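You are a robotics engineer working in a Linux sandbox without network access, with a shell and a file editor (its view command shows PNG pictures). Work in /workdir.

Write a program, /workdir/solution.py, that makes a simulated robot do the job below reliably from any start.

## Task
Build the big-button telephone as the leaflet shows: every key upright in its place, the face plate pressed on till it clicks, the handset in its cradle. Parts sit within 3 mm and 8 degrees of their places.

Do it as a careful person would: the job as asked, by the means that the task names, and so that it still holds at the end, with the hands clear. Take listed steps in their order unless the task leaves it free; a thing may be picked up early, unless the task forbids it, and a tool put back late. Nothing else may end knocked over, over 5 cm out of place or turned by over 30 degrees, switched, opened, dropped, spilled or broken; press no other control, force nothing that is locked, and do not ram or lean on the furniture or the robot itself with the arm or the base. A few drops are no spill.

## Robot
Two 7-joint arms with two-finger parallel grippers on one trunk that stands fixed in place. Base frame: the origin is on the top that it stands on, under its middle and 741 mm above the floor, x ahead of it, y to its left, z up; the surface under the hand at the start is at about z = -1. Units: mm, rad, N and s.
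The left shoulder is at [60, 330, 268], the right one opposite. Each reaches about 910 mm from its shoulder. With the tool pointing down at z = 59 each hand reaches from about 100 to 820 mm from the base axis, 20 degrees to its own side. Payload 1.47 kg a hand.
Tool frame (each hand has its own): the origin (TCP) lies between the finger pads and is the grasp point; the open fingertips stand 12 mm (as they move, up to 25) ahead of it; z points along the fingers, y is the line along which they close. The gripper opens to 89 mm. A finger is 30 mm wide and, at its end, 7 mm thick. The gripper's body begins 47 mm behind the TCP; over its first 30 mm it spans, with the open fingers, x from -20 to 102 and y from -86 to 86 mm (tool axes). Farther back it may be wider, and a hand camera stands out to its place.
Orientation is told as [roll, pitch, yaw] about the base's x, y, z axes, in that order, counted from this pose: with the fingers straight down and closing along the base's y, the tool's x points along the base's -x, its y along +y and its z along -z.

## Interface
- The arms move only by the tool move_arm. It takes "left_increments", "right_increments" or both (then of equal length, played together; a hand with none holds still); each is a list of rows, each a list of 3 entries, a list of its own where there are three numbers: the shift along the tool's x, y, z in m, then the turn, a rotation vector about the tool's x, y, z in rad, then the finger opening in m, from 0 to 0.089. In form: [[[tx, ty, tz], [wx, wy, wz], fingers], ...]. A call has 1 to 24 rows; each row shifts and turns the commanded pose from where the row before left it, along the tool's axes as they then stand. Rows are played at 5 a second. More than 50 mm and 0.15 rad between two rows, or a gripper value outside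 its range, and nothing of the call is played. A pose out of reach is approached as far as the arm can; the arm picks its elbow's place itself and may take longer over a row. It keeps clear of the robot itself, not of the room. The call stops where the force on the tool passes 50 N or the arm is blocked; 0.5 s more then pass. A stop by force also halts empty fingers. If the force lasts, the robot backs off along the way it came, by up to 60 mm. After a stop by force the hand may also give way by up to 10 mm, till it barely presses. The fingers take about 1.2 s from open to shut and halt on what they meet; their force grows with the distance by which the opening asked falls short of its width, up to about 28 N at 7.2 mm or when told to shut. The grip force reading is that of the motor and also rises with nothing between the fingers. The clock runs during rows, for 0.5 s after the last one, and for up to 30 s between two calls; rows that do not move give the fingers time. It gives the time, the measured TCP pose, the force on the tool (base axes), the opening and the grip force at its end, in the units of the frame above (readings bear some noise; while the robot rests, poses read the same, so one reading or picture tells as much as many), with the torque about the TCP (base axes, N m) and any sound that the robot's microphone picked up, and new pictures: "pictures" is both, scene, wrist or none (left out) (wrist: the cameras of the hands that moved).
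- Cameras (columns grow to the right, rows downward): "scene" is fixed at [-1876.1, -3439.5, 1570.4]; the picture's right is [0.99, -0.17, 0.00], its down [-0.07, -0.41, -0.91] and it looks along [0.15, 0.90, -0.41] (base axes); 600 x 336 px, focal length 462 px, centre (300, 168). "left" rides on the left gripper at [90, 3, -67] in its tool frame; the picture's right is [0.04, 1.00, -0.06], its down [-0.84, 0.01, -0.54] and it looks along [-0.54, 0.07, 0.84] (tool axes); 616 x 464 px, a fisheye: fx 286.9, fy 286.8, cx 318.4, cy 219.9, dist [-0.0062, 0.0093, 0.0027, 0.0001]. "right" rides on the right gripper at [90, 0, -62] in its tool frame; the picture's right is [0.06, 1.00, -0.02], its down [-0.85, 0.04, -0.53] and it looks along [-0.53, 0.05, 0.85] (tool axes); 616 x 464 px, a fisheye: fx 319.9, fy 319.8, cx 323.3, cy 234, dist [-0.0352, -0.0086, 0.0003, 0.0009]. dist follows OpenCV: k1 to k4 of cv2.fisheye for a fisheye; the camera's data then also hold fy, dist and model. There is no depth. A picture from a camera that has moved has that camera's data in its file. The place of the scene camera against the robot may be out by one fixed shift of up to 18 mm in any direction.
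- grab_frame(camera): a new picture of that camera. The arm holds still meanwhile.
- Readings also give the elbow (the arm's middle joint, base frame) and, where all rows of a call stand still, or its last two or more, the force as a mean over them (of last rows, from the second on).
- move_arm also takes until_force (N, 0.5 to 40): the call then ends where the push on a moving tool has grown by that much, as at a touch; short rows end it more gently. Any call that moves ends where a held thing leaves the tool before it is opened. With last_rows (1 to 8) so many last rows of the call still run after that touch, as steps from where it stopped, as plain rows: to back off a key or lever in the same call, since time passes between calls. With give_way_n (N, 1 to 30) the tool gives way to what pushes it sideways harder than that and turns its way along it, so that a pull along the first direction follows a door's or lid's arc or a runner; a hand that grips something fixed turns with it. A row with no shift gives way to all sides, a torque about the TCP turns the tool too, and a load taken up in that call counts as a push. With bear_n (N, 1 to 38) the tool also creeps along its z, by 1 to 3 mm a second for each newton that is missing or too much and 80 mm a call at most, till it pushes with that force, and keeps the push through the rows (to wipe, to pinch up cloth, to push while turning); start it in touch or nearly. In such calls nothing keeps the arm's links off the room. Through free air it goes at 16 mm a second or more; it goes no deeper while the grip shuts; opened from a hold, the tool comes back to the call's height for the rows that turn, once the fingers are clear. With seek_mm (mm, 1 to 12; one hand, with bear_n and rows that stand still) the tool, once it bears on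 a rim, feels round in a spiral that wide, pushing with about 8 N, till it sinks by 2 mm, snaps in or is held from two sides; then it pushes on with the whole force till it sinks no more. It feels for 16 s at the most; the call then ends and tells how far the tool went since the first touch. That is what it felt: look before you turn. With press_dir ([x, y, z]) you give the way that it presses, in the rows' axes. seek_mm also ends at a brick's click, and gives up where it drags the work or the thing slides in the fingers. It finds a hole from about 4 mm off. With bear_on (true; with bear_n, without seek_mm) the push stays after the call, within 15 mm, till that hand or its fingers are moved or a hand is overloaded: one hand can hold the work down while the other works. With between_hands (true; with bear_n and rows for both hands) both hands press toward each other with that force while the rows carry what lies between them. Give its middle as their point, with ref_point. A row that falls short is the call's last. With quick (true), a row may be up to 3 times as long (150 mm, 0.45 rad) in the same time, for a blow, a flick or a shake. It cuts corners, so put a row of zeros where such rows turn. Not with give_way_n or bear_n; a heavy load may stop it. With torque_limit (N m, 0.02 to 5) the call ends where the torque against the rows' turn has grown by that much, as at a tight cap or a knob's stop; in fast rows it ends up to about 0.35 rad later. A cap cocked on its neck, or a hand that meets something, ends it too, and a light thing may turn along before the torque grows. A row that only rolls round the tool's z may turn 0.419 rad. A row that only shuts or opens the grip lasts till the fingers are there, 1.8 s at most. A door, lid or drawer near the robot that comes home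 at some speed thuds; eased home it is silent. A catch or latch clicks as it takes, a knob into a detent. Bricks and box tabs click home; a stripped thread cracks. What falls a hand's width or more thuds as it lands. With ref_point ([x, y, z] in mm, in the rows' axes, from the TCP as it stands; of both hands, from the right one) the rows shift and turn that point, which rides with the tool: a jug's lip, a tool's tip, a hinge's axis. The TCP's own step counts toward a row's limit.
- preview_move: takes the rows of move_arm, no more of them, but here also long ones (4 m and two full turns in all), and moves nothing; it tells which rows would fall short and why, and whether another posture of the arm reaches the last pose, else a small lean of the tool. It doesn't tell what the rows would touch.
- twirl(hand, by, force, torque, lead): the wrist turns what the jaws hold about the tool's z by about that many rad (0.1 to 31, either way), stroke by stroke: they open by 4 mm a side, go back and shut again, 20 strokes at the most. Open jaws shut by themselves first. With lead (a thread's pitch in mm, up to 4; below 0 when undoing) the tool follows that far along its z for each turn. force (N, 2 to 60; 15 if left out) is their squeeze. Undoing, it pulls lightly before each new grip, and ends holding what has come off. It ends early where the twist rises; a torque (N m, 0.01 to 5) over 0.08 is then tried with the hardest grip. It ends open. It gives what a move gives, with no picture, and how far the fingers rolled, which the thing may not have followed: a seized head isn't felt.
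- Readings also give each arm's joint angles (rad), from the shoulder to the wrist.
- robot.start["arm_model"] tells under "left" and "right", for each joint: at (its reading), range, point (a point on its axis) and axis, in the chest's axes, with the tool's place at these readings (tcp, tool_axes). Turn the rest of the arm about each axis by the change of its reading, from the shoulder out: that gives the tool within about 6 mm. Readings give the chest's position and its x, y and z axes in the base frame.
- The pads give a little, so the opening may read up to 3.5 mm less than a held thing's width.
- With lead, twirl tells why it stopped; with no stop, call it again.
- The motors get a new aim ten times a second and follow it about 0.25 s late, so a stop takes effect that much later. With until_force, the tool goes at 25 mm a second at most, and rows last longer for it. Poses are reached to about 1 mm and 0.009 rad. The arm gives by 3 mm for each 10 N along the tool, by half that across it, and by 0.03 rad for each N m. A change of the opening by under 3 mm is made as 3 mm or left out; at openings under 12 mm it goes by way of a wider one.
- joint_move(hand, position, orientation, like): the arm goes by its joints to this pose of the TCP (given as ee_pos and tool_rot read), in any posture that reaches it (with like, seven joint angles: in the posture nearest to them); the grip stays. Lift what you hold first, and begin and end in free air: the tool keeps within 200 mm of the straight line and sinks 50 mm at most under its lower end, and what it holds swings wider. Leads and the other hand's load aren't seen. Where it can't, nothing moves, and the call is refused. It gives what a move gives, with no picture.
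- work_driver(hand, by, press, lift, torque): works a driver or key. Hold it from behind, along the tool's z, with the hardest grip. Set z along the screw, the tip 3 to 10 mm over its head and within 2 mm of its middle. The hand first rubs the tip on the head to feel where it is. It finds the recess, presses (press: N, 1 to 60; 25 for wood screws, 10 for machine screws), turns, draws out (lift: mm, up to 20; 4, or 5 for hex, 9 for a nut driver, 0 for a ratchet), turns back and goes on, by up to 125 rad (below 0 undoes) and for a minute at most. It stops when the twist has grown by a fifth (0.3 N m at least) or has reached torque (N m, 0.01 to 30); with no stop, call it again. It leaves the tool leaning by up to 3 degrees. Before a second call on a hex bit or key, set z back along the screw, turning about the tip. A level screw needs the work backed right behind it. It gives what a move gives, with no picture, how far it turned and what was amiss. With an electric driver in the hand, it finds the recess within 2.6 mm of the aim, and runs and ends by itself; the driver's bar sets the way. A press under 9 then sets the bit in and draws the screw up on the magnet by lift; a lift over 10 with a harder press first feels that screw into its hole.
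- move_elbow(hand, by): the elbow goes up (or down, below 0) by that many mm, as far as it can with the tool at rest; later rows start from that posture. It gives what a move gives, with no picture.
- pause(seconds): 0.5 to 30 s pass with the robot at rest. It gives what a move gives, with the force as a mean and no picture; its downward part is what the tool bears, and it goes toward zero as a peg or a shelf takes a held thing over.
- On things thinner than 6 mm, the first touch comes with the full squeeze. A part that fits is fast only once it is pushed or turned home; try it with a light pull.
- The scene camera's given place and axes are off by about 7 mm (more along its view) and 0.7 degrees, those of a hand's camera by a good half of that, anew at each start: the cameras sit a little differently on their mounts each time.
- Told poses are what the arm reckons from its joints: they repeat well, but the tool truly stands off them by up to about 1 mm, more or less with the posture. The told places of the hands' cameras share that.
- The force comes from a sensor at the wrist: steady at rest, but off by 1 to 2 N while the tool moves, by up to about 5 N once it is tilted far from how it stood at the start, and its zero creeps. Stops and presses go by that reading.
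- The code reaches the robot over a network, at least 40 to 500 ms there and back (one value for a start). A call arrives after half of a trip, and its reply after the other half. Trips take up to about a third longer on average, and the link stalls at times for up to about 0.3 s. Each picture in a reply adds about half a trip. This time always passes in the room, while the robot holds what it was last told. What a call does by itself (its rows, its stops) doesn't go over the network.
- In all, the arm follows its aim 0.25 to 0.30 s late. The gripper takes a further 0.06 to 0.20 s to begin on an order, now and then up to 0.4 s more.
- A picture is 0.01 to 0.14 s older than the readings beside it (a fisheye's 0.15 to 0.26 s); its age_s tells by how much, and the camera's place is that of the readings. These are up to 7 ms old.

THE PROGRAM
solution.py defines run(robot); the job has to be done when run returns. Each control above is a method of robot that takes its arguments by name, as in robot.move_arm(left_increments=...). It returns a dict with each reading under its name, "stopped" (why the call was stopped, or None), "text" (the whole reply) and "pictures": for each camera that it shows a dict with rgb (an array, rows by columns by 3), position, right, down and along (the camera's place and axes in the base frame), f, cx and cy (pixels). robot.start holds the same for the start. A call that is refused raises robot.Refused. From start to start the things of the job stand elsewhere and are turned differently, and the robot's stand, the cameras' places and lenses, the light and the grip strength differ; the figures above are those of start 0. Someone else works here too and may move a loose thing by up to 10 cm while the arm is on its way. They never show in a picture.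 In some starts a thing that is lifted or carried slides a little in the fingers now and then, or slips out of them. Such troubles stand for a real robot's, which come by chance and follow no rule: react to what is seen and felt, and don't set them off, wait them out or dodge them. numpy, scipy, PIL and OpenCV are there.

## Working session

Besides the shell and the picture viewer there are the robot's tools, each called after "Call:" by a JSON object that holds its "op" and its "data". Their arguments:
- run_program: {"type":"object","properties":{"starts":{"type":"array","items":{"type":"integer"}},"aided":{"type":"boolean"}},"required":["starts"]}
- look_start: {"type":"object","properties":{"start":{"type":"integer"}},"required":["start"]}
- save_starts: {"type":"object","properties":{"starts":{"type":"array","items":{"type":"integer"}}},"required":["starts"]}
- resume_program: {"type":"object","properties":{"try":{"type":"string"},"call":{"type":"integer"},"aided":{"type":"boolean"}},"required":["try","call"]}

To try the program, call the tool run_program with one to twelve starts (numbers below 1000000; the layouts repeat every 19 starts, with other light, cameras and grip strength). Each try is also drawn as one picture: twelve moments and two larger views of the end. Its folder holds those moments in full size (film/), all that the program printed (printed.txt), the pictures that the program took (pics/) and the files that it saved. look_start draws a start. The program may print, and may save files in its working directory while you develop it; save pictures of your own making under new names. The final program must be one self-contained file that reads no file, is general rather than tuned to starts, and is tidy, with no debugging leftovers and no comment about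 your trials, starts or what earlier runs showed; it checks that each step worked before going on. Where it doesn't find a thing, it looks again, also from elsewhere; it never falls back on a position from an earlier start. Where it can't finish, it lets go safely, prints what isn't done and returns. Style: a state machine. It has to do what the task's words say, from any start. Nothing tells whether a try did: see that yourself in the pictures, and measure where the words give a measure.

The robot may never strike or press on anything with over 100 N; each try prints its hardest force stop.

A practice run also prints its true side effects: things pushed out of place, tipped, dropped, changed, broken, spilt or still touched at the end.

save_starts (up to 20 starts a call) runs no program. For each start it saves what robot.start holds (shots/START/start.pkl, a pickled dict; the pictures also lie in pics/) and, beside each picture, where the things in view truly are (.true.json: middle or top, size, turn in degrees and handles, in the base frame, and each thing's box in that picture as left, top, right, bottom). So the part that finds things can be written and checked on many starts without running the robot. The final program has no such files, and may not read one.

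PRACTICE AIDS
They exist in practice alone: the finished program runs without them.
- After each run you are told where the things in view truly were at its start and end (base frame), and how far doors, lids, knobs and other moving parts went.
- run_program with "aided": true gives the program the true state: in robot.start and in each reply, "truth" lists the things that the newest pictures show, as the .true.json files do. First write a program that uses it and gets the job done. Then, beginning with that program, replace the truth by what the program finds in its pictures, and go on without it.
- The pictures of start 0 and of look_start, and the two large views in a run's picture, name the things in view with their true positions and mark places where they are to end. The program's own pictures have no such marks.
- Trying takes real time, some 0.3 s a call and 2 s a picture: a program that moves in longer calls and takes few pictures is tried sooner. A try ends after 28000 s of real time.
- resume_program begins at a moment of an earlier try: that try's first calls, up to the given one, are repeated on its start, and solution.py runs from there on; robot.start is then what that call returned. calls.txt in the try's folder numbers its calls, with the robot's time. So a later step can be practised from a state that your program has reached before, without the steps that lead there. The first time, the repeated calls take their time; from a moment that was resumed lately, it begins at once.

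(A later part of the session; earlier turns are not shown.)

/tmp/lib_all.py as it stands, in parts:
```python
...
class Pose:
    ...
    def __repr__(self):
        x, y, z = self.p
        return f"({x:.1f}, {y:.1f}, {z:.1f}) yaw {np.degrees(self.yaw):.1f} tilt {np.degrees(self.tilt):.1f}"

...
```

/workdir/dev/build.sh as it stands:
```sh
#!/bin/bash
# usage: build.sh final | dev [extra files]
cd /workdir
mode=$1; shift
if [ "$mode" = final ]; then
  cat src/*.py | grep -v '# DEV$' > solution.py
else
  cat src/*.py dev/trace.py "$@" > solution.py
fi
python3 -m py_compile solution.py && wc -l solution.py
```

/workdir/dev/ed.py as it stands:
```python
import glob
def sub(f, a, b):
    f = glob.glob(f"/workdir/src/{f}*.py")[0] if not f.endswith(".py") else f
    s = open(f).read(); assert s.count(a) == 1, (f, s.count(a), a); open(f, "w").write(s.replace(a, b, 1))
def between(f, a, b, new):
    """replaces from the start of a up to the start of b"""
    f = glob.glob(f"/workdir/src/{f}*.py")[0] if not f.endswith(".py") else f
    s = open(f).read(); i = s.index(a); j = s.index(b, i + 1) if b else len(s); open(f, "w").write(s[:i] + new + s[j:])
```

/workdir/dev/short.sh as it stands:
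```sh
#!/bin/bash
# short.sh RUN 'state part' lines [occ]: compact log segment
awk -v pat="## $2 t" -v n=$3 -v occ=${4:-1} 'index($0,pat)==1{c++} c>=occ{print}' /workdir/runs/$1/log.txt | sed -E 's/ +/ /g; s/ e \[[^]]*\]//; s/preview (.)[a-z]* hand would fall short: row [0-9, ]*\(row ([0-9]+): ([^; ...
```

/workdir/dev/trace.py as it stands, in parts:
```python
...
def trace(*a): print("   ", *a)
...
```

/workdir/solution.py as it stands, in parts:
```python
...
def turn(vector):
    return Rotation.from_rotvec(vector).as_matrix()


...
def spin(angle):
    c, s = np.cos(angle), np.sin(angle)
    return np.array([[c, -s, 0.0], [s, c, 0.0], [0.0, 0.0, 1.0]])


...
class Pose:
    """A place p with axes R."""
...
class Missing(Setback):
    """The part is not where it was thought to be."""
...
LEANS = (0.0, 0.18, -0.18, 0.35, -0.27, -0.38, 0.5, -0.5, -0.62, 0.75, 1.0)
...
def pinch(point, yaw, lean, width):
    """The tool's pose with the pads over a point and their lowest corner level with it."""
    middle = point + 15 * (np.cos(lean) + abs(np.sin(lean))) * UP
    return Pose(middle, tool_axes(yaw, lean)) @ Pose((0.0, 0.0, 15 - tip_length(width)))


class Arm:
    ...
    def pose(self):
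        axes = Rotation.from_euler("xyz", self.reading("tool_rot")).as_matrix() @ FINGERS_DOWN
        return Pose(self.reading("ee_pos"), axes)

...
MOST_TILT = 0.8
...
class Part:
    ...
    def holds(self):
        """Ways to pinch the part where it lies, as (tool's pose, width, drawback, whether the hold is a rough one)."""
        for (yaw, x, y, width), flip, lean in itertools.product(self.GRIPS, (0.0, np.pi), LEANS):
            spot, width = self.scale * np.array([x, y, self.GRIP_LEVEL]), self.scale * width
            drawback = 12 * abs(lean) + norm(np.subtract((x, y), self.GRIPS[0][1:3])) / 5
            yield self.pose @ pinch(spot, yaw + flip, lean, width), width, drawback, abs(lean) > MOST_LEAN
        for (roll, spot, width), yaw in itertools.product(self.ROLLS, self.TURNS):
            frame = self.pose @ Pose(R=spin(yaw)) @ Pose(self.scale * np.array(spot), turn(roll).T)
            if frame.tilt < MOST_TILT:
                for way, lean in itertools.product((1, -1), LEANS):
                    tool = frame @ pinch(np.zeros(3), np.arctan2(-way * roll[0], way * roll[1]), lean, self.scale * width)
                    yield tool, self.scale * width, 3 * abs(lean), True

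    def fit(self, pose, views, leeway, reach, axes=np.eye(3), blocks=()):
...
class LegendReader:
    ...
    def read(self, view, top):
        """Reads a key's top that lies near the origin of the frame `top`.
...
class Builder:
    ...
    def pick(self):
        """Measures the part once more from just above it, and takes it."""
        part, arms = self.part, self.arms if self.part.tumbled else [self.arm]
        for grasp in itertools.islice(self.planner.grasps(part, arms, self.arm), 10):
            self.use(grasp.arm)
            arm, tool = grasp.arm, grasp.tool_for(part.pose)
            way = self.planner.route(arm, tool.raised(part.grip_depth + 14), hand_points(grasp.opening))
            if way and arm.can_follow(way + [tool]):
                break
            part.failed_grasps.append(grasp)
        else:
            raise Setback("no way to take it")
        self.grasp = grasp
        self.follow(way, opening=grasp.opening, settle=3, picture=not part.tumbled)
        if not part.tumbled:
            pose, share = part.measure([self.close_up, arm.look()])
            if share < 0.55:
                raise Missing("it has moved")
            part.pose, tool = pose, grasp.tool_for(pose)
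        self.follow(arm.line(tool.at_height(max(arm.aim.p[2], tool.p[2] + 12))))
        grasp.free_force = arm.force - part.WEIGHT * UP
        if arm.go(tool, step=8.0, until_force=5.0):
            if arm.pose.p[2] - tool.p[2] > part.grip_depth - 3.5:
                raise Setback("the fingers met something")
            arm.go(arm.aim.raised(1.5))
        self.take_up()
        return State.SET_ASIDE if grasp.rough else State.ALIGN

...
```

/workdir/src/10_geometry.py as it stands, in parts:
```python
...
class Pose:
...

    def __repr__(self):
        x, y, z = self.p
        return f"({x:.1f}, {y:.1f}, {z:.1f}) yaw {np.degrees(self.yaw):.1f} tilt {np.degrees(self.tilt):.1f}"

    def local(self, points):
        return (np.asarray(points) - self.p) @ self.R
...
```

```bash
cd /workdir && export OMP_NUM_THREADS=1 OPENBLAS_NUM_THREADS=1 && PYTHONPATH=dev python3 - <<'E'
from ed import *
sub("45","""            frame = self.pose @ Pose(R=spin(yaw)) @ Pose(self.scale * np.array(spot), turn(roll).T)
            if frame.tilt < MOST_TILT:
                for way, lean in itertools.product((1, -1), LEANS):
                    tool = frame @ pinch(np.zeros(3), np.arctan2(-way * roll[0], way * roll[1]), lean, self.scale * width)
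                    yield tool, self.scale * width, 3 * abs(lean), True
""","""            frame = self.pose @ Pose(R=spin(yaw)) @ Pose(self.scale * np.array(spot), turn(roll).T)
            along_axis, width = np.arctan2(-roll[0], roll[1]), self.scale * width
            if frame.tilt < MOST_TILT:
                for flip, lean in itertools.product((0.0, np.pi), LEANS):
                    yield frame @ pinch(np.zeros(3), along_axis + flip, lean, width), width, 3 * abs(lean), True
""")
sub("70","""            if share < 0.55:
                raise Missing("it has moved")""","""            if share < (0.55 if pose.tilt < MOST_TILT else 0.4):
                raise Missing("it has moved")""")
E
dev/build.sh final; awk 'length>120{print FILENAME": "FNR": "length}' solution.py; ls runs/035_start46/; wc runs/035_start46/*.txt; cat dev/drops.py; cat dev/dsum.sh
python3 - <<'E'
import ast,re,collections
s=open('/workdir/solution.py').read()
t=ast.parse(s)
names=collections.Counter(re.findall(r'[A-Za-z_]\w*',s))
for n in ast.walk(t):
    if isinstance(n,(ast.FunctionDef,ast.ClassDef)) and names[n.name]<2: print("unused",n.name)
    if isinstance(n,ast.Name) and isinstance(n.ctx,ast.Store) and names[n.id]<2: print("unused var",n.id)
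    if isinstance(n,ast.Attribute) and isinstance(n.ctx,ast.Store) and names[n.attr]<2: print("unused attr",n.attr)
for f in ast.walk(t):
    if isinstance(f,ast.FunctionDef):
        st={n.id for n in ast.walk(f) if isinstance(n,ast.Name) and isinstance(n.ctx,ast.Store)}|{a.arg for a in f.args.args}
        ld={n.id for n in ast.walk(f) if isinstance(n,ast.Name) and isinstance(n.ctx,ast.Load)}
        u=st-ld-{'_','self','cls'}
        if u: print(f.name,u)
E
```

```text
2078 solution.py
calls.txt
end.pkl
film
film.png
log.txt
pics
printed.txt
solution.py
states.txt
w000.pkl
w001.pkl
w002.pkl
w003.pkl
w004.pkl
w005.pkl
w006.pkl
w007.pkl
w008.pkl
w009.pkl
w010.pkl
w011.pkl
w012.pkl
w013.pkl
w014.pkl
w015.pkl
w016.pkl
w017.pkl
w018.pkl
w019.pkl
w020.pkl
w021.pkl
w022.pkl
w023.pkl
w024.pkl
w025.pkl
w026.pkl
w027.pkl
w028.pkl
w029.pkl
w030.pkl
w031.pkl
w032.pkl
w033.pkl
w034.pkl
w035.pkl
w036.pkl
w037.pkl
w038.pkl
w039.pkl
w040.pkl
w041.pkl
w042.pkl
w043.pkl
w044.pkl
w045.pkl
w046.pkl
w047.pkl
w048.pkl
w049.pkl
w050.pkl
w051.pkl
w052.pkl
w053.pkl
w054.pkl
w055.pkl
w056.pkl
w057.pkl
w058.pkl
w059.pkl
w060.pkl
w061.pkl
w062.pkl
w063.pkl
   405   1620   9046 runs/035_start46/calls.txt
   313   6480  32578 runs/035_start46/log.txt
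     0      0      0 runs/035_start46/printed.txt
    27  10014 194296 runs/035_start46/states.txt
   745  18114 235920 total

# practice drops: each listed part is let go once, on the move, somewhere over or near the housing
DROPPED = set(); RNG = [None]; WHICH = "key"
def HOOK(b, state):
    RNG[0] = rng = RNG[0] or np.random.default_rng(int(abs(b.robot.start["pictures"]["left"]["f"]) * 1000))
    p = b.part
    if state is State.ALIGN and re.match(WHICH, p.name) and p not in DROPPED:
        DROPPED.add(p); H = b.bench.housing; arm = b.arm; g = b.grasp; kind = rng.choice(4, p=[.3, .35, .2, .15])
        yaws = b.planner.placings(g, arm.twist_now())
        if not yaws: return state
        T = g.tool_for(H.spot(p.SEAT * (1, 1, 0) + p.HOVER) @ Pose(R=spin(yaws[0][1])))
        if kind == 2: T = T.moved(H.spot(rng.uniform(-100, 100, 3) * (1, 1, 0)).p - b.bench.seat(p).p + 12 * UP)
        if kind == 3 and p in b.bench.keys: T = arm.aim.raised(25) @ Pose(R=turn((0, 1.1, 0)))
        way = b.planner.route(arm, T, g.points())
        if not way: return state
        over = [i for i, q in enumerate(way) if (abs(H.pose.local(q(g.held.p))[:2]) < 105 + p.size.max() / 4).all()] or [len(way) - 1]
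        at = len(way) - 1 if kind > 1 else over[-1] - rng.integers(0, 3) if kind == 0 else rng.choice(over)
        way = way[:at + 2]
        if len(way) > 8: b.follow(way[:-8])
        rows = arm.rows(way[-8:])
        for r in rows[-(len(way) - at):]: r[2] = (g.width + 8) / 1000
        arm.reply = b.robot.move_arm(**{arm.side + "_increments": rows}); arm.aim = arm.pose; arm.grip(0.); b.last_seen = arm.pose(g.held.p)
        arm.look(); print("    DROP", kind, p.name, b.last_seen, TRUTH.get(TRUE_NAME[p.name]))
        return b.recover(state, Setback("practice drop"))
    if p and not b.holding and (state is State.WITHDRAW or b.setbacks[p] > 8 or b.steps[p] > 70) and not p.seated:
        print("GAVE UP", p.name); return State.WITHDRAW
    if p and p.name == "face plate" and WHICH == "key": return State.WITHDRAW
    return state
_snap = snapshot
def snapshot(b, state):
    keep = b.bench.parts; b.bench.all = getattr(b.bench, "all", list(keep)); b.bench.parts = b.bench.all
    try: return _snap(b, state)
    finally: b.bench.parts = keep
#!/bin/bash
for d in /workdir/runs/$1; do echo "=== $(basename $d)"; grep -E "^[a-zA-Z]|DROP|GAVE" $d/log.txt | grep -vE "^Not done|practice drop" | sed -E 's/ +/ /g; s/\.( |\])/\1/g; s/\[[^]]*\] -> //; s/circuit //; s/face //' | cut -c1-110 | uniq -c | sed -E 's/^ *1 //; s/^ *([0-9]+) /\1x /' | awk '/^ DROP/{printf "\n%s", substr($0,7); next} {sub(/^[a-z]+, /,""); printf " | %s", $0} END{print ""}' | grep -v '^$'; done
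unused __matmul__
unused __call__
unused __repr__
right_way_round {'view'}
```

```bash
cd /workdir && export OMP_NUM_THREADS=1 OPENBLAS_NUM_THREADS=1 && PYTHONPATH=dev python3 - <<'E'
from ed import *
sub("10",'''    def __repr__(self):
        x, y, z = self.p
        return f"({x:.1f}, {y:.1f}, {z:.1f}) yaw {np.degrees(self.yaw):.1f} tilt {np.degrees(self.tilt):.1f}"

''','')
s=open('dev/trace.py').read()
s+='''
def _pose_repr(self):
    x, y, z = self.p
    return f"({x:.1f}, {y:.1f}, {z:.1f}) yaw {np.degrees(self.yaw):.1f} tilt {np.degrees(self.tilt):.1f}"
Pose.__repr__ = _pose_repr
'''
open('dev/trace.py','w').write(s)
E
dev/build.sh dev; cat dev/summ.py; cat dev/ends.py
```

```text
2180 solution.py
"""summ.py RUNGLOB : one compact block a run"""
import sys; sys.path.insert(0, "/workdir/dev")
from off import *
short = lambda n: n[-1] if n.startswith("key") else n[:4]
for d in sorted(glob.glob("/workdir/runs/" + sys.argv[1])):
    run = os.path.basename(d); text = open(d + "/log.txt").read()
    S = steps(run) if os.path.exists(d + "/states.txt") else []
    last = re.findall(r"## .*", text)[-1]
    print("==", run, last[3:], "| felt", " ".join("%.1f" % float(x) for x in re.findall(r"deck felt (\S+)", text)), "| cal", *re.findall(r"(?:CAL|leaflet) (\S+)", text), "| previews", text.count("preview"),
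          "| seeks", "".join(short(s["name"]) + " " for s in S if "after seek" in "".join(s["lines"])), "| aside", *[short(s["name"]) for s in S if s["state"] == "set_aside"])
    odd = []
    for s in S:
        L = "\n".join(s["lines"])
        for m in re.finditer(r"hold (\S+) d \[(.*?)\] deg \[(.*?)\]", L):
            dd, a = np.array(m[2].split(), float), np.array(m[3].split(), float)
            if float(m[1]) < .68 or norm(dd) > 2.2 or abs(a).max() > 4: odd.append("%s hold %s %s %.0f" % (short(s["name"]), m[1], dd.round(1), a[1]))
        for m in re.finditer(r"    (pick|inspect|refit|check) (\d\S+)", L):
            if float(m[2]) < (.45 if m[1] == "check" and s["name"][0] == "c" else .68): odd.append("%s %s %s" % (short(s["name"]), m[1], m[2]))
    if odd: print("    odd:", "; ".join(odd)[:330])
    for l, n in collections.Counter(l[:130] for l in text.splitlines() if re.match(r"[a-zA-Z]", l) and not l.startswith("Not done")).items(): print("    !", l, "x%d" % n if n > 1 else "")
    for m in set(re.findall(r"heard: ([^']*)", text)) - {"snap"}: print("    heard", m)
    if os.path.exists(d + "/end.pkl") and S:
        T = pickle.load(open(d + "/end.pkl", "rb"))["truth"]
        if "Not done" in text: print("    NOT DONE")
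        elif "telephone base" in T:
            B, _ = bench_of(S[-1]["snap"]); worst = []
            for p in B.parts:
                t = T.get(TRUE_NAME[p.name])
                if t: 
                    e = B.seat(p).local(np.array(t["centre"])) - p.size * (0, 0, .5); yaw = min(abs(wrap(np.radians(t["yaw"]) - B.housing.pose.yaw - y)) for y in p.TURNS) * (len(p.TURNS) < 3)
                    if norm(e) > 1.8 or t["tilt"] > 2 or yaw > .04: worst.append("%s %s t%d y%.0f" % (short(p.name), e.round(1), t["tilt"], np.degrees(yaw)))
            if worst: print("    end:", "; ".join(worst))
"""ends.py GLOB : the last picture of each run"""
import sys; sys.path.insert(0, "/workdir/dev")
from off import *
ims, labels = [], []
for d in sorted(sum((glob.glob("/workdir/runs/" + g) for g in sys.argv[1].split(",")), [])):
    f = sorted(glob.glob(d + "/pics/*.png"), key=lambda f: int(os.path.basename(f).split("_")[0]))[-1]
    ims.append(cv2.resize(cv2.imread(f)[..., ::-1], None, fx=.6, fy=.6, interpolation=cv2.INTER_AREA)); labels.append(d.split("_")[-1])
save("a.png", tile(ims, 3 if len(ims) < 7 else 4, labels))
```

Call:
{"op": "run_program", "data": {"starts": [236,237,238,239,241,242,243]}}

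```text
start 236: the program ran to its end; ended at 1028 s after 517 calls; force stops 0; side effects: none; picture: runs/036_start236/film.png
truly, at the start (base frame, mm): telephone circuit board middle [445.0, -142.0, 17.0], turned 110.0 degrees; display module middle [387.0, -373.0, 15.0], turned -4.0 degrees; speaker capsule middle [505.0, 292.0, 11.0], turned 37.0 degrees; one keycap middle [260.0, -343.0, 13.0], turned 109.0 degrees; two keycap middle [474.0, 49.0, 13.0], turned 23.0 degrees; three keycap middle [195.0, -178.0, 13.0], turned -33.0 degrees; four keycap middle [343.0, -83.0, 13.0], turned -151.0 degrees; five keycap middle [312.0, -307.0, 13.0], turned 166.0 degrees; six keycap middle [97.0, -166.0, 5.0], turned -131.0 degrees; seven keycap middle [420.0, -329.0, 13.0], turned 65.0 degrees; eight keycap middle [458.0, -35.0, 13.0], turned 71.0 degrees; star keycap middle [217.0, -282.0, 13.0], turned -31.0 degrees; zero keycap middle [475.0, 110.0, 13.0], turned -8.0 degrees; hash keycap middle [163.0, -220.0, 5.0], turned 111.0 degrees; cordless handset middle [386.0, 417.0, 26.0], turned -104.0 degrees; face plate middle [342.0, 273.0, 21.0], turned -93.0 degrees
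truly, at the end (base frame, mm): display module middle [391.0, 37.0, 26.0], turned 84.0 degrees; speaker capsule middle [345.0, 140.0, 32.0], turned -4.0 degrees; one keycap middle [343.0, 72.0, 34.0], turned -95.0 degrees; two keycap middle [340.0, 41.0, 34.0], turned -96.0 degrees; three keycap middle [337.0, 11.0, 34.0], turned -96.0 degrees; four keycap middle [319.0, 75.0, 34.0], turned -96.0 degrees; five keycap middle [316.0, 44.0, 34.0], turned -96.0 degrees; six keycap middle [313.0, 13.0, 34.0], turned -95.0 degrees; seven keycap middle [294.0, 77.0, 34.0], turned -95.0 degrees; eight keycap middle [292.0, 47.0, 34.0], turned -96.0 degrees; nine keycap middle [289.0, 15.0, 34.0], turned -96.0 degrees; star keycap middle [271.0, 79.0, 34.0], turned -96.0 degrees; zero keycap middle [268.0, 48.0, 34.0], turned -96.0 degrees; hash keycap middle [265.0, 18.0, 34.0], turned -96.0 degrees; cordless handset middle [345.0, 140.0, 39.0], turned 85.0 degrees; face plate middle [336.0, 42.0, 35.0], turned -96.0 degrees

start 237: the program ran to its end; ended at 856 s after 500 calls; force stops 0; side effects: none; picture: runs/036_start237/film.png
truly, at the start (base frame, mm): telephone circuit board middle [450.0, -131.0, 11.0], turned 82.0 degrees; display module middle [440.0, -241.0, 8.0], turned 128.0 degrees; speaker capsule middle [497.0, 305.0, 5.0], turned -159.0 degrees; one keycap middle [517.0, -387.0, -1.0], turned -155.0 degrees; two keycap middle [241.0, -309.0, 6.0], turned -114.0 degrees; three keycap middle [453.0, 4.0, 6.0], turned -14.0 degrees; four keycap middle [88.0, -193.0, -1.0], turned -160.0 degrees; five keycap middle [183.0, -58.0, 6.0], turned -46.0 degrees; six keycap middle [280.0, -358.0, 6.0], turned 138.0 degrees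; seven keycap middle [301.0, -157.0, 6.0], turned 116.0 degrees; eight keycap middle [366.0, -78.0, 6.0], turned -116.0 degrees; nine keycap middle [210.0, -165.0, 6.0], turned -54.0 degrees; star keycap middle [468.0, 74.0, 6.0], turned -129.0 degrees; zero keycap middle [89.0, -145.0, -1.0], turned -154.0 degrees; hash keycap middle [311.0, -326.0, 6.0], turned -39.0 degrees; cordless handset middle [296.0, 485.0, 16.0], turned -67.0 degrees
truly, at the end (base frame, mm): display module middle [365.0, 47.0, 19.0], turned 90.0 degrees; speaker capsule middle [312.0, 145.0, 25.0], turned 165.0 degrees; one keycap middle [316.0, 77.0, 27.0], turned -91.0 degrees; two keycap middle [315.0, 46.0, 28.0], turned -90.0 degrees; three keycap middle [316.0, 15.0, 27.0], turned -90.0 degrees; four keycap middle [292.0, 77.0, 27.0], turned -90.0 degrees; five keycap middle [292.0, 46.0, 27.0], turned -91.0 degrees; six keycap middle [291.0, 15.0, 27.0], turned -90.0 degrees; seven keycap middle [268.0, 77.0, 27.0], turned -90.0 degrees; eight keycap middle [267.0, 46.0, 28.0], turned -90.0 degrees; nine keycap middle [267.0, 15.0, 27.0], turned -90.0 degrees; star keycap middle [243.0, 77.0, 27.0], turned -90.0 degrees; zero keycap middle [243.0, 46.0, 27.0], turned -90.0 degrees; hash keycap middle [243.0, 16.0, 27.0], turned -90.0 degrees; cordless handset middle [312.0, 144.0, 32.0], turned -90.0 degrees; face plate middle [312.0, 46.0, 28.0], turned -90.0 degrees

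start 238: the program ran to its end; ended at 922 s after 530 calls; force stops 0; side effects: none; picture: runs/036_start238/film.png
truly, at the start (base frame, mm): telephone circuit board middle [487.0, -116.0, 13.0], turned 96.0 degrees; display module middle [353.0, -270.0, 10.0], turned -47.0 degrees; speaker capsule middle [502.0, 353.0, 7.0], turned -45.0 degrees; one keycap middle [336.0, -335.0, 9.0], turned -144.0 degrees; two keycap middle [506.0, 32.0, 9.0], turned 71.0 degrees; three keycap middle [376.0, -131.0, 9.0], turned 5.0 degrees; four keycap middle [266.0, -119.0, 9.0], turned -176.0 degrees; five keycap middle [552.0, -250.0, 1.0], turned -175.0 degrees; six keycap middle [269.0, -159.0, 9.0], turned -103.0 degrees; seven keycap middle [292.0, -335.0, 9.0], turned 151.0 degrees; eight keycap middle [478.0, 91.0, 9.0], turned 16.0 degrees; nine keycap middle [292.0, -79.0, 9.0], turned 146.0 degrees; star keycap middle [362.0, -66.0, 9.0], turned 95.0 degrees; zero keycap middle [198.0, -125.0, 6.0], turned -147.0 degrees; hash keycap middle [241.0, -289.0, 9.0], turned -42.0 degrees; cordless handset middle [414.0, 438.0, 22.0], turned -92.0 degrees
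truly, at the end (base frame, mm): display module middle [396.0, 79.0, 22.0], turned -89.0 degrees; speaker capsule middle [339.0, 179.0, 28.0], turned -81.0 degrees; one keycap middle [344.0, 110.0, 31.0], turned -89.0 degrees; two keycap middle [344.0, 78.0, 31.0], turned -89.0 degrees; three keycap middle [345.0, 46.0, 31.0], turned -89.0 degrees; four keycap middle [319.0, 110.0, 31.0], turned -89.0 degrees; five keycap middle [320.0, 78.0, 31.0], turned -90.0 degrees; six keycap middle [320.0, 46.0, 31.0], turned -89.0 degrees; seven keycap middle [294.0, 109.0, 31.0], turned -89.0 degrees; eight keycap middle [295.0, 77.0, 31.0], turned -89.0 degrees; nine keycap middle [295.0, 45.0, 31.0], turned -89.0 degrees; star keycap middle [269.0, 108.0, 31.0], turned -90.0 degrees; zero keycap middle [269.0, 77.0, 31.0], turned -89.0 degrees; hash keycap middle [270.0, 45.0, 31.0], turned -89.0 degrees; cordless handset middle [340.0, 178.0, 35.0], turned -89.0 degrees; face plate middle [340.0, 78.0, 31.0], turned -89.0 degrees

start 239: the program ran to its end; ended at 1077 s after 520 calls; force stops 0; side effects: none; picture: runs/036_start239/film.png
truly, at the start (base frame, mm): telephone circuit board middle [437.0, -189.0, 11.0], turned -98.0 degrees; display module middle [356.0, -283.0, 8.0], turned 164.0 degrees; speaker capsule middle [481.0, 294.0, 5.0], turned -105.0 degrees; one keycap middle [268.0, -378.0, 7.0], turned 56.0 degrees; two keycap middle [195.0, -192.0, 7.0], turned 66.0 degrees; three keycap middle [273.0, -105.0, 7.0], turned 53.0 degrees; four keycap middle [478.0, 16.0, 7.0], turned -140.0 degrees; five keycap middle [505.0, -262.0, 4.0], turned -141.0 degrees; six keycap middle [284.0, -153.0, 7.0], turned 129.0 degrees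; seven keycap middle [397.0, -390.0, 7.0], turned 113.0 degrees; eight keycap middle [258.0, -245.0, 7.0], turned -60.0 degrees; nine keycap middle [329.0, -182.0, 7.0], turned 151.0 degrees; star keycap middle [476.0, -45.0, 7.0], turned -73.0 degrees; zero keycap middle [192.0, -393.0, 7.0], turned 120.0 degrees; hash keycap middle [184.0, -318.0, 7.0], turned -135.0 degrees; cordless handset middle [317.0, 374.0, 20.0], turned -77.0 degrees
truly, at the end (base frame, mm): telephone circuit board middle [364.0, 12.0, 14.0], turned -91.0 degrees; display module middle [364.0, 12.0, 20.0], turned -91.0 degrees; speaker capsule middle [311.0, 113.0, 26.0], turned -142.0 degrees; one keycap middle [315.0, 45.0, 28.0], turned -91.0 degrees; two keycap middle [314.0, 13.0, 28.0], turned -91.0 degrees; three keycap middle [314.0, -19.0, 28.0], turned -91.0 degrees; four keycap middle [290.0, 44.0, 28.0], turned -91.0 degrees; five keycap middle [289.0, 13.0, 28.0], turned -90.0 degrees; six keycap middle [289.0, -19.0, 28.0], turned -91.0 degrees; seven keycap middle [265.0, 45.0, 28.0], turned -91.0 degrees; eight keycap middle [265.0, 13.0, 28.0], turned -90.0 degrees; nine keycap middle [264.0, -18.0, 28.0], turned -91.0 degrees; star keycap middle [240.0, 45.0, 28.0], turned -91.0 degrees; zero keycap middle [240.0, 14.0, 28.0], turned -91.0 degrees; hash keycap middle [239.0, -18.0, 28.0], turned -91.0 degrees; cordless handset middle [311.0, 114.0, 33.0], turned -91.0 degrees

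start 241: the program ran to its end; ended at 986 s after 545 calls; force stops 0; side effects: none; picture: runs/036_start241/film.png
truly, at the start (base frame, mm): telephone circuit board middle [496.0, -189.0, 14.0], turned 88.0 degrees; display module middle [470.0, -320.0, 11.0], turned 108.0 degrees; speaker capsule middle [213.0, -321.0, 7.0], turned -26.0 degrees; one keycap middle [271.0, -307.0, 9.0], turned -14.0 degrees; two keycap middle [414.0, -153.0, 9.0], turned 33.0 degrees; three keycap middle [488.0, -57.0, 9.0], turned 77.0 degrees; four keycap middle [210.0, -382.0, 9.0], turned -149.0 degrees; five keycap middle [240.0, -143.0, 9.0], turned -36.0 degrees; six keycap middle [544.0, 278.0, 9.0], turned -180.0 degrees; seven keycap middle [453.0, -93.0, 9.0], turned -51.0 degrees; eight keycap middle [298.0, -386.0, 9.0], turned -143.0 degrees; nine keycap middle [425.0, -210.0, 9.0], turned 35.0 degrees; star keycap middle [437.0, -362.0, 9.0], turned 85.0 degrees; zero keycap middle [382.0, -181.0, 9.0], turned -130.0 degrees; hash keycap middle [286.0, -172.0, 9.0], turned -79.0 degrees; cordless handset middle [356.0, 381.0, 22.0], turned -88.0 degrees
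truly, at the end (base frame, mm): telephone circuit board middle [407.0, 7.0, 17.0], turned -92.0 degrees; display module middle [407.0, 8.0, 23.0], turned 88.0 degrees; speaker capsule middle [354.0, 115.0, 29.0], turned 22.0 degrees; one keycap middle [356.0, 43.0, 31.0], turned -92.0 degrees; two keycap middle [354.0, 10.0, 32.0], turned -92.0 degrees; three keycap middle [353.0, -22.0, 31.0], turned -92.0 degrees; four keycap middle [330.0, 44.0, 31.0], turned -92.0 degrees; five keycap middle [329.0, 11.0, 31.0], turned -92.0 degrees; six keycap middle [327.0, -21.0, 31.0], turned -92.0 degrees; seven keycap middle [304.0, 45.0, 31.0], turned -92.0 degrees; eight keycap middle [303.0, 13.0, 31.0], turned -92.0 degrees; nine keycap middle [302.0, -20.0, 31.0], turned -92.0 degrees; star keycap middle [279.0, 47.0, 31.0], turned -92.0 degrees; zero keycap middle [277.0, 14.0, 31.0], turned -92.0 degrees; hash keycap middle [276.0, -19.0, 31.0], turned -92.0 degrees; cordless handset middle [355.0, 115.0, 36.0], turned -93.0 degrees

start 242: the program ran to its end; ended at 830 s after 525 calls; force stops 0; side effects: none; picture: runs/036_start242/film.png
truly, at the start (base frame, mm): telephone circuit board middle [487.0, -168.0, 15.0], turned 34.0 degrees; display module middle [420.0, -377.0, 14.0], turned 0.0 degrees; speaker capsule middle [521.0, 324.0, 11.0], turned 82.0 degrees; one keycap middle [522.0, -373.0, 12.0], turned -87.0 degrees; two keycap middle [380.0, -67.0, 12.0], turned -29.0 degrees; three keycap middle [293.0, -229.0, 12.0], turned 78.0 degrees; four keycap middle [479.0, -14.0, 12.0], turned -148.0 degrees; five keycap middle [213.0, -18.0, 12.0], turned -38.0 degrees; six keycap middle [366.0, -155.0, 12.0], turned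 -4.0 degrees; seven keycap middle [261.0, -358.0, 12.0], turned 40.0 degrees; eight keycap middle [357.0, -369.0, 12.0], turned 109.0 degrees; nine keycap middle [484.0, 48.0, 12.0], turned 172.0 degrees; star keycap middle [221.0, -373.0, 12.0], turned 42.0 degrees; zero keycap middle [142.0, -171.0, 4.0], turned 89.0 degrees; hash keycap middle [214.0, -246.0, 12.0], turned 81.0 degrees; cordless handset middle [384.0, 466.0, 23.0], turned 177.0 degrees
truly, at the end (base frame, mm): display module middle [398.0, 32.0, 26.0], turned 88.0 degrees; speaker capsule middle [343.0, 137.0, 32.0], turned 44.0 degrees; one keycap middle [346.0, 67.0, 35.0], turned -91.0 degrees; two keycap middle [344.0, 34.0, 35.0], turned -92.0 degrees; three keycap middle [344.0, 2.0, 35.0], turned -92.0 degrees; four keycap middle [320.0, 67.0, 35.0], turned -91.0 degrees; five keycap middle [319.0, 35.0, 35.0], turned -92.0 degrees; six keycap middle [319.0, 3.0, 35.0], turned -92.0 degrees; seven keycap middle [295.0, 68.0, 35.0], turned -91.0 degrees; eight keycap middle [294.0, 36.0, 35.0], turned -92.0 degrees; nine keycap middle [293.0, 3.0, 35.0], turned -92.0 degrees; star keycap middle [269.0, 68.0, 35.0], turned -92.0 degrees; zero keycap middle [268.0, 36.0, 35.0], turned -92.0 degrees; hash keycap middle [268.0, 3.0, 35.0], turned -91.0 degrees; cordless handset middle [343.0, 138.0, 40.0], turned 89.0 degrees; face plate middle [341.0, 34.0, 36.0], turned -92.0 degrees

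start 243: the program ran to its end; ended at 986 s after 511 calls; force stops 0; side effects: none; picture: runs/036_start243/film.png
truly, at the start (base frame, mm): telephone circuit board middle [467.0, -31.0, 10.0], turned 82.0 degrees; display module middle [384.0, -201.0, 7.0], turned -10.0 degrees; speaker capsule middle [458.0, 444.0, 4.0], turned 44.0 degrees; one keycap middle [272.0, -152.0, 5.0], turned -17.0 degrees; two keycap middle [349.0, -23.0, 5.0], turned -157.0 degrees; three keycap middle [449.0, 102.0, 5.0], turned 175.0 degrees; four keycap middle [170.0, -74.0, 1.0], turned -109.0 degrees; five keycap middle [240.0, -214.0, 5.0], turned 104.0 degrees; six keycap middle [400.0, -148.0, 5.0], turned -94.0 degrees; seven keycap middle [167.0, -217.0, -3.0], turned 69.0 degrees; eight keycap middle [411.0, -2.0, 5.0], turned 0.0 degrees; nine keycap middle [173.0, 79.0, 1.0], turned -107.0 degrees; star keycap middle [398.0, 38.0, 5.0], turned -49.0 degrees; zero keycap middle [67.0, -124.0, -3.0], turned -18.0 degrees; hash keycap middle [322.0, -232.0, 5.0], turned -38.0 degrees; cordless handset middle [426.0, 530.0, 18.0], turned 105.0 degrees
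truly, at the end (base frame, mm): telephone circuit board middle [376.0, 167.0, 13.0], turned -91.0 degrees; display module middle [376.0, 167.0, 18.0], turned 89.0 degrees; speaker capsule middle [323.0, 268.0, 25.0], turned -1.0 degrees; one keycap middle [326.0, 198.0, 27.0], turned -91.0 degrees; two keycap middle [325.0, 167.0, 27.0], turned -90.0 degrees; three keycap middle [325.0, 135.0, 27.0], turned -91.0 degrees; four keycap middle [301.0, 199.0, 27.0], turned -91.0 degrees; five keycap middle [301.0, 167.0, 27.0], turned -91.0 degrees; six keycap middle [300.0, 136.0, 27.0], turned -91.0 degrees; seven keycap middle [276.0, 199.0, 27.0], turned -91.0 degrees; eight keycap middle [276.0, 168.0, 27.0], turned -91.0 degrees; nine keycap middle [276.0, 137.0, 27.0], turned -90.0 degrees; star keycap middle [252.0, 200.0, 27.0], turned -91.0 degrees; zero keycap middle [251.0, 168.0, 27.0], turned -91.0 degrees; hash keycap middle [251.0, 136.0, 27.0], turned -91.0 degrees; cordless handset middle [323.0, 267.0, 32.0], turned 89.0 degrees
```

```bash
cd /workdir && export OMP_NUM_THREADS=1 OPENBLAS_NUM_THREADS=1 && python3 dev/summ.py '036*'; python3 dev/ends.py '036*'
```

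```text
== 036_start236 withdraw  t1024.1 cpu 64 real 1719 | felt 0.0 0.6 | cal 0.98 0.95 0.80 | previews 0 | seeks 7  | aside
== 036_start237 withdraw  t852.6 cpu 70 real 1526 | felt 0.6 0.6 | cal 0.97 0.96 0.82 | previews 0 | seeks #  | aside
== 036_start238 withdraw  t919.1 cpu 69 real 1680 | felt 1.3 1.1 | cal 0.87 0.93 0.72 | previews 0 | seeks 9 #  | aside 8
    odd: 8 pick 0.66; 8 hold 0.89 [ 2.  -0.  -0.8] 9
    ! display, inspect: not where it was 
    ! key 8, insert: held too deep to go in beside its neighbours x2
== 036_start239 withdraw  t1072.8 cpu 65 real 1803 | felt -0.0 1.2 | cal 0.93 0.91 0.83 | previews 0 | seeks 7  | aside 0
    ! key 6, inspect: not where it was 
== 036_start241 withdraw  t982.5 cpu 97 real 1727 | felt 0.3 0.3 | cal 0.93 0.93 0.75 | previews 0 | seeks 6  | aside
    odd: circ hold 0.88 [-0.  -0.1  3. ] -0; * pick 0.00
    ! key *, pick: it has moved 
== 036_start242 withdraw  t823.5 cpu 64 real 1469 | felt 0.2 -0.2 | cal 0.94 0.96 0.79 | previews 0 | seeks 1  | aside 9
    odd: 9 pick 0.63; 9 hold 0.87 [ 2.5 -0.2 -1.8] 13
    ! key 9, insert: held too deep to go in beside its neighbours x2
== 036_start243 withdraw  t982.2 cpu 69 real 1693 | felt 1.0 0.3 | cal 0.96 0.93 0.75 | previews 0 | seeks 5 6  | aside
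```

View /workdir/view/a.png

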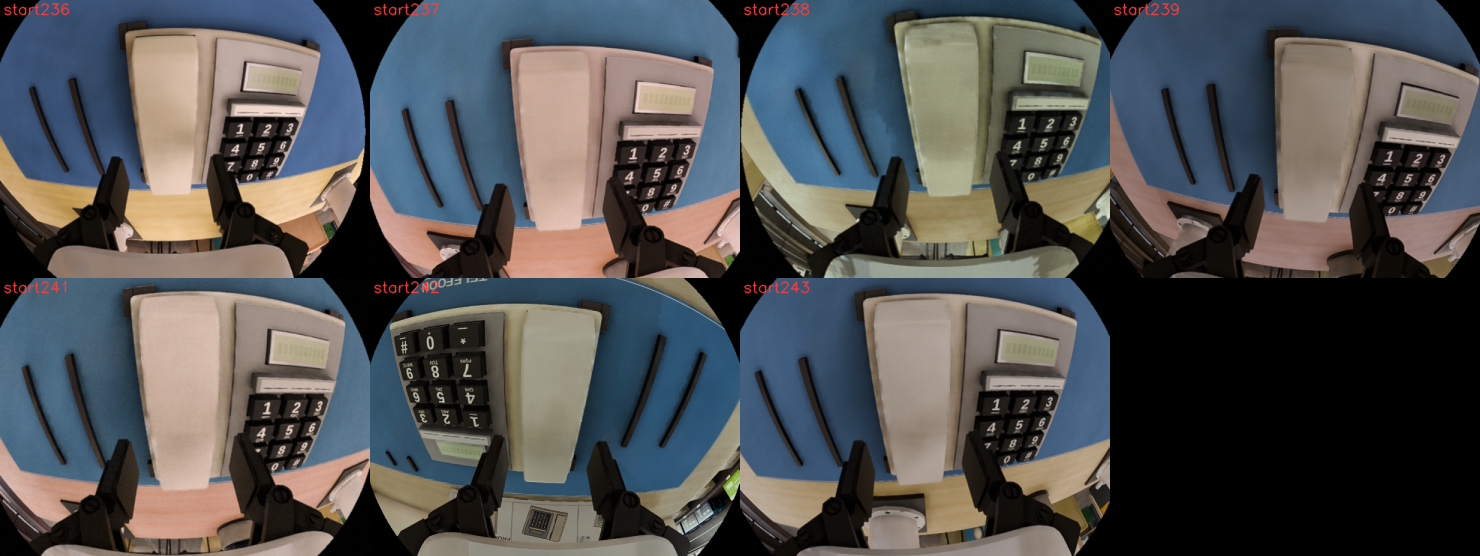

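```bash
cd /workdir && cat dev/brief.sh; dev/brief.sh 036_start238 "inspect key 8" 60 1 170 | head -50; echo ......; dev/brief.sh 036_start242 "inspect key 9" 60 1 170 | head -40
```

```text
#!/bin/bash
# brief.sh RUN 'state part' lines [occ]: log segment without the moves
/workdir/dev/short.sh "$1" "$2" 100000 ${4:-1} 400 | grep -vE '^ *(mv|view|free|[0-9]+ +pv|pv|refit)' | sed -E "s/'name': '[a-z ]*', //; s/, 'size.*'yaw'/ yaw/; s/, 'box.*//" | head -$3 | cut -c1-${5:-150}
## inspect key 8 t565.1
 note key 8 (481.6, 88.2, -0.5) yaw 16.1 tilt 16.0 0.94
## pick key 8 t568.2
 pick 0.66 (478.9, 88.2, 1.7) yaw 15.5 tilt 11.2 
 grasp lean 0.00 width 26.0 open 42 rough 0 left 0.00
## align key 8 t578.1
 hold 0.89 d [ 2.04 -0.05 -0.85] deg [-0.12 8.84 0.06] 
## insert key 8 t582.9
key 8, insert: held too deep to go in beside its neighbours
## align key 8 t582.9
 hold 0.95 d [ 0.67 0.24 -0.19] deg [-0.08 1.46 0.02] 
## insert key 8 t585.3
key 8, insert: held too deep to go in beside its neighbours
## set_aside key 8 t585.3
## regroup key 8 t594.8
## inspect key 8 t594.8
 note key 8 (336.6, -132.8, 2.0) yaw -134.9 tilt 2.1 0.94
## pick key 8 t610.0
 pick 0.86 (336.5, -133.5, 2.2) yaw -135.0 tilt 0.0 
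 grasp lean 0.00 width 26.0 open 42 rough 0 left 0.00
## align key 8 t618.4
 hold 0.95 d [ 0.41 -0.08 0.54] deg [-0. 0.37 0.03] 
## insert key 8 t621.5
 over [ 0.42 0.28 13.7 ] [-0.11 -0.25 -0.19] entry 9.8 rest 6.8
 height 8.0 [-0.5 0. 3.1]
 height after push 6.0 [-1.2 1. 5.5] [0.79 0.04 5.99]
## press key 8 t630.5
 press [4.9 0.7 0.6] [ 0.1 -0.2 11. ] False
## check key 8 t641.3
 check 0.80 (0.1, -0.0, 0.0) yaw 0.4 tilt 0.1 
## choose key 8 t642.9
## inspect key 9 t642.9
 note key 9 (291.2, -78.9, 1.1) yaw 146.3 tilt 6.0 0.94
## pick key 9 t645.7
 pick 0.79 (292.8, -78.9, 2.9) yaw 146.1 tilt 0.0 
 grasp lean 0.00 width 19.0 open 35 rough 0 left 0.00
## align key 9 t654.3
 hold 0.95 d [-0.29 0.19 0.19] deg [-0.07 -0.14 0.07] 
## insert key 9 t659.6
 over [ 0.21 0.13 13.52] [-0.02 0.05 -0.24] entry 9.8 rest 6.2
 height 9.1 [-0.6 0.2 0.9]
 height after push 8.8 [0.2 1.2 4.4] [0.14 0.45 8.82]
 height after seek 4.9 [0.5 0.4 1.3] [-0.96 -0.65 4.92]
## press key 9 t679.7
 press [4.2 3.5 0.4 0.3] [-1.9 1. 21.5] False
## check key 9 t694.1
 check 0.87 (0.3, 0.2, 0.4) yaw 1.3 tilt 0.2 
## choose key 9 t695.6
## inspect key * t695.6
 note key * (363.2, -66.4, 2.5) yaw 95.7 tilt 1.5 0.91
......
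## inspect key 9 t509.2
 note key 9 (483.8, 48.6, 8.7) yaw 172.5 tilt 0.6 0.90
 note key 9 (481.2, 44.0, 0.4) yaw 170.9 tilt 16.2 0.92
## pick key 9 t513.4
 pick 0.63 (482.9, 45.5, 6.2) yaw 171.5 tilt 12.9 
 grasp lean -0.00 width 26.6 open 43 rough 0 left 0.00
## align key 9 t522.5
 hold 0.87 d [ 2.51 -0.24 -1.85] deg [-0.22 12.69 0.1 ] 
## insert key 9 t526.7
key 9, insert: held too deep to go in beside its neighbours
## align key 9 t526.7
 hold 0.80 d [0.09 0.09 0.27] deg [-0.22 0.49 0.06] 
## insert key 9 t529.0
key 9, insert: held too deep to go in beside its neighbours
## set_aside key 9 t529.0
## regroup key 9 t538.3
## inspect key 9 t538.3
 note key 9 (253.8, -102.1, 6.3) yaw -91.7 tilt 0.8 0.94
## pick key 9 t556.2
 pick 0.89 (253.5, -102.2, 5.9) yaw -91.9 tilt 0.0 
 grasp lean -0.00 width 19.4 open 35 rough 0 left 0.00
## align key 9 t563.6
 hold 0.98 d [ 0.05 0.16 -0.24] deg [ 0.04 0.24 -0.04] 
## insert key 9 t565.9
 over [-0.09 0.57 13.53] [ 0.1 -0.05 -0.03] entry 10.0 rest 7.0
 height 7.2 [0. 0.5 1. ]
## press key 9 t570.9
 press [ 5.6 -0.2 -0.4] [-0.9 0.6 14.3] False
## check key 9 t580.6
 check 0.73 (0.3, 0.3, -0.3) yaw 0.1 tilt 0.1 
## choose key 9 t582.2
## inspect key * t582.2
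 note key * (220.9, -373.5, 6.8) yaw 42.1 tilt 3.4 0.96
## pick key * t585.5
 pick 0.92 (220.0, -372.9, 6.2) yaw 41.7 tilt 0.0 
 grasp lean 0.18 width 19.4 open 35 rough 0 left 0.00
## align key * t593.1
 hold 0.88 d [0.09 0.19 0.52] deg [-0.02 0.29 0.04] 
## insert key * t601.4
 over [-0.26 -0.34 13.63] [ 0.01 0.15 -0.11] entry 10.0 rest 6.2
```

```bash
cd /workdir && cat dev/off.py; cat dev/t_pair.py
```

```text
"""offline loading of the library and saved views"""
import glob, pickle, os, sys, time
_src = "".join(open(f).read() for f in sorted(glob.glob("/workdir/src/*.py")))
open("/tmp/lib_all.py", "w").write(_src)
exec(compile(_src, "/tmp/lib_all.py", "exec"))
np.set_printoptions(precision=2, suppress=True, linewidth=220)
def trace(*a): print("   ", *a)
def trace_view(v): return v
class FakeArm(Arm):
    def __init__(self, side):
        self.side = side; self.mount_error = Pose(); self.outward = 1 if side == "left" else -1
        self.shoulder = np.array([60., 330 * self.outward, 268.])
    pose = None; width = None
def load(run, numbers=None, final_mount=True):
    if not os.path.isdir(run): run = glob.glob(f"/workdir/runs/{run}")[0]
    arms = {s: FakeArm(s) for s in ("left", "right")}; views = {}
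    for f in sorted(glob.glob(run + "/w*.pkl")):
        if numbers is not None and min(numbers) > 8 and int(f[-7:-4]) not in numbers: continue
        n = int(f[-7:-4]); d = pickle.load(open(f, "rb")); a = arms[d["side"]]
        a.mount_error = Pose(*d["mount"])
        if numbers is not None and n not in numbers: continue
        pic = dict(d["picture"], rgb=cv2.imdecode(d["png"], 1))
        a.reply = {"pictures": {a.side: pic}}; a.pose = Pose(*d["tool"]); a.width = d["width"]
        v = View(a); v.truth = d["truth"]; v.raw = pic["rgb"]; v.number = n; v.time = d["time"]; views[n] = v
        a.camera_in_tool = a.pose.inverse() @ v.told
    return views
def save(name, rgb): cv2.imwrite("/workdir/view/" + name, np.clip(rgb, 0, 255).astype(np.uint8)[..., ::-1] if rgb.ndim == 3 else np.clip(rgb, 0, 255).astype(np.uint8))
def tile(ims, cols, labels=None):
    h = max(i.shape[0] for i in ims); w = max(i.shape[1] for i in ims); rows = -(-len(ims) // cols)
    out = np.zeros((rows * h, cols * w, 3), np.uint8)
    for k, i in enumerate(ims):
        i = np.ascontiguousarray(np.clip(i if i.ndim == 3 else np.dstack([i] * 3), 0, 255).astype(np.uint8))
        if labels is not None: cv2.putText(i, str(labels[k]), (3, 14), 0, .5, (255, 60, 60), 1, cv2.LINE_AA)
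        out[k // cols * h:k // cols * h + i.shape[0], k % cols * w:k % cols * w + i.shape[1]] = i
    return out
def crop(v, point, half, zoom, marks=()):
    c = v.project(np.array(point, float)); M = np.array([[zoom, 0, zoom * (half - c[0])], [0, zoom, zoom * (half - c[1])]])
    im = cv2.warpAffine(v.raw, M, (int(2 * half * zoom),) * 2, flags=cv2.INTER_CUBIC)
    for k, pts in enumerate(marks):
        for p in v.project(np.asarray(pts, float).reshape(-1, 3)) @ M[:, :2].T + M[:, 2]:
            cv2.circle(im, tuple((p * 16).astype(int).tolist()), 16, [(255, 0, 0), (255, 255, 0), (0, 255, 255), (255, 0, 255)][k % 4], -1, cv2.LINE_AA, 4)
    return im
def true_pose(t): return Pose(t["centre"], spin(np.radians(t["yaw"])))
def ruled(v, P, hx, hy, sp, s=1.0, gain=1.0, every=10):
    """rectified picture in frame P (y up) with nominal-scale ticks"""
    im = np.ascontiguousarray(np.clip(v.colours(plane_grid(P, hx * s, hy * s, sp * s))[::-1] * gain, 0, 255).astype(np.uint8))
    h, w = im.shape[:2]
    for x in range(-int(hx // every) * every, int(hx) + 1, every):
        for y in range(-int(hy // every) * every, int(hy) + 1, every):
            cv2.circle(im, (int(round((w - 1) / 2 + x / sp)), int(round((h - 1) / 2 - y / sp))), 2 if x % 50 == 0 and y % 50 == 0 else 1, (255, 255, 0) if x == 0 or y == 0 else (255, 0, 0), -1)
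    return im
TRUE_NAME = dict(zip(["key " + c for c in "123456789*0#"], [n + " keycap" for n in "one two three four five six seven eight nine star zero hash".split()]))
TRUE_NAME.update({"circuit board": "telephone circuit board", "speaker": "speaker capsule", "display": "display module", "face plate": "face plate", "handset": "cordless handset"})
def steps(run):
    """list of dict(state, name, snap, views, lines)"""
    d = glob.glob(f"/workdir/runs/{run}")[0]; out = []
    snaps = [eval(l.replace("np.float64", "").replace("np.True_", "True").replace("np.False_", "False"))[1] for l in open(d + "/states.txt")]; cur = None
    for l in open(d + "/log.txt"):
        if l.startswith("## ") and not l.startswith("## survey"):
            w = l.split(); cur = dict(state=w[1], name=" ".join(w[2:-5]), snap=snaps[len(out)], views=[], lines=[]); out.append(cur)
        elif cur is not None:
            if l.startswith("      view"): cur["views"].append(int(l.split()[1]))
            cur["lines"].append(l.rstrip())
    return out
_benches = {}
def bench_of(snap):
    s = snap["housing"][1]
    if s not in _benches:
        B = _benches[s] = Bench([FakeArm("left"), FakeArm("right")]); B.housing = Housing(Pose(), s); B.lay_out()
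        h = np.array(snap["leaflet"][1]); B.leaflet = Box(-h, h, Pose(*snap["leaflet"][0])); B.fixtures.append(B.leaflet)
    B = _benches[s]; B.housing.pose = Pose(*snap["housing"][0])
    for p, (pose, c, seated) in zip(B.parts, snap["parts"]): p.pose, p.certainty, p.seated = pose and Pose(*pose), c, seated
    return B, (B.parts[snap["part"]] if snap["part"] is not None else None)
import sys; sys.path.insert(0, "/workdir/dev")
import off; from off import *
off.trace = lambda *a: None
for run in sys.argv[1:]:
    V = load(run); S = steps(run)
    for st in S:
        if not st["views"] or st["state"] != "pick": continue
        B, p = bench_of(st["snap"]); n = st["views"][0]
        t = V[n].truth[TRUE_NAME[p.name]]
        P0 = Pose(p.pose.p, spin(p.pose.yaw)).at_height(t["centre"][2] - p.size[2] / 2 - 1.0)
        res = [p.fit(P0, [V[k]], (5, 5, 1e-3, 1e-5, 1e-5, .1), 5.) for k in (n - 1, n)]
        free = [p.fit(r[0], [V[k]], (5, 5, 15, 1e-5, 1e-5, .1), 2.) for r, k in zip(res, (n - 1, n))]
        R = V[n].tool.R
        print("%-8s %s n%d shares %.2f %.2f" % (p.name[:8], V[n].arm.side[0], n, res[0][1], res[1][1]), "diff tool", (res[1][0].p - res[0][0].p) @ R, "dyaw %.1f" % np.degrees(wrap(res[1][0].yaw - res[0][0].yaw)), "err", (res[0][0].p - t["centre"]) @ R[:, :2], (res[1][0].p - t["centre"]) @ R[:, :2], "zfree %.1f %.1f" % (free[0][0].p[2] - P0.p[2], free[1][0].p[2] - P0.p[2]))
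```

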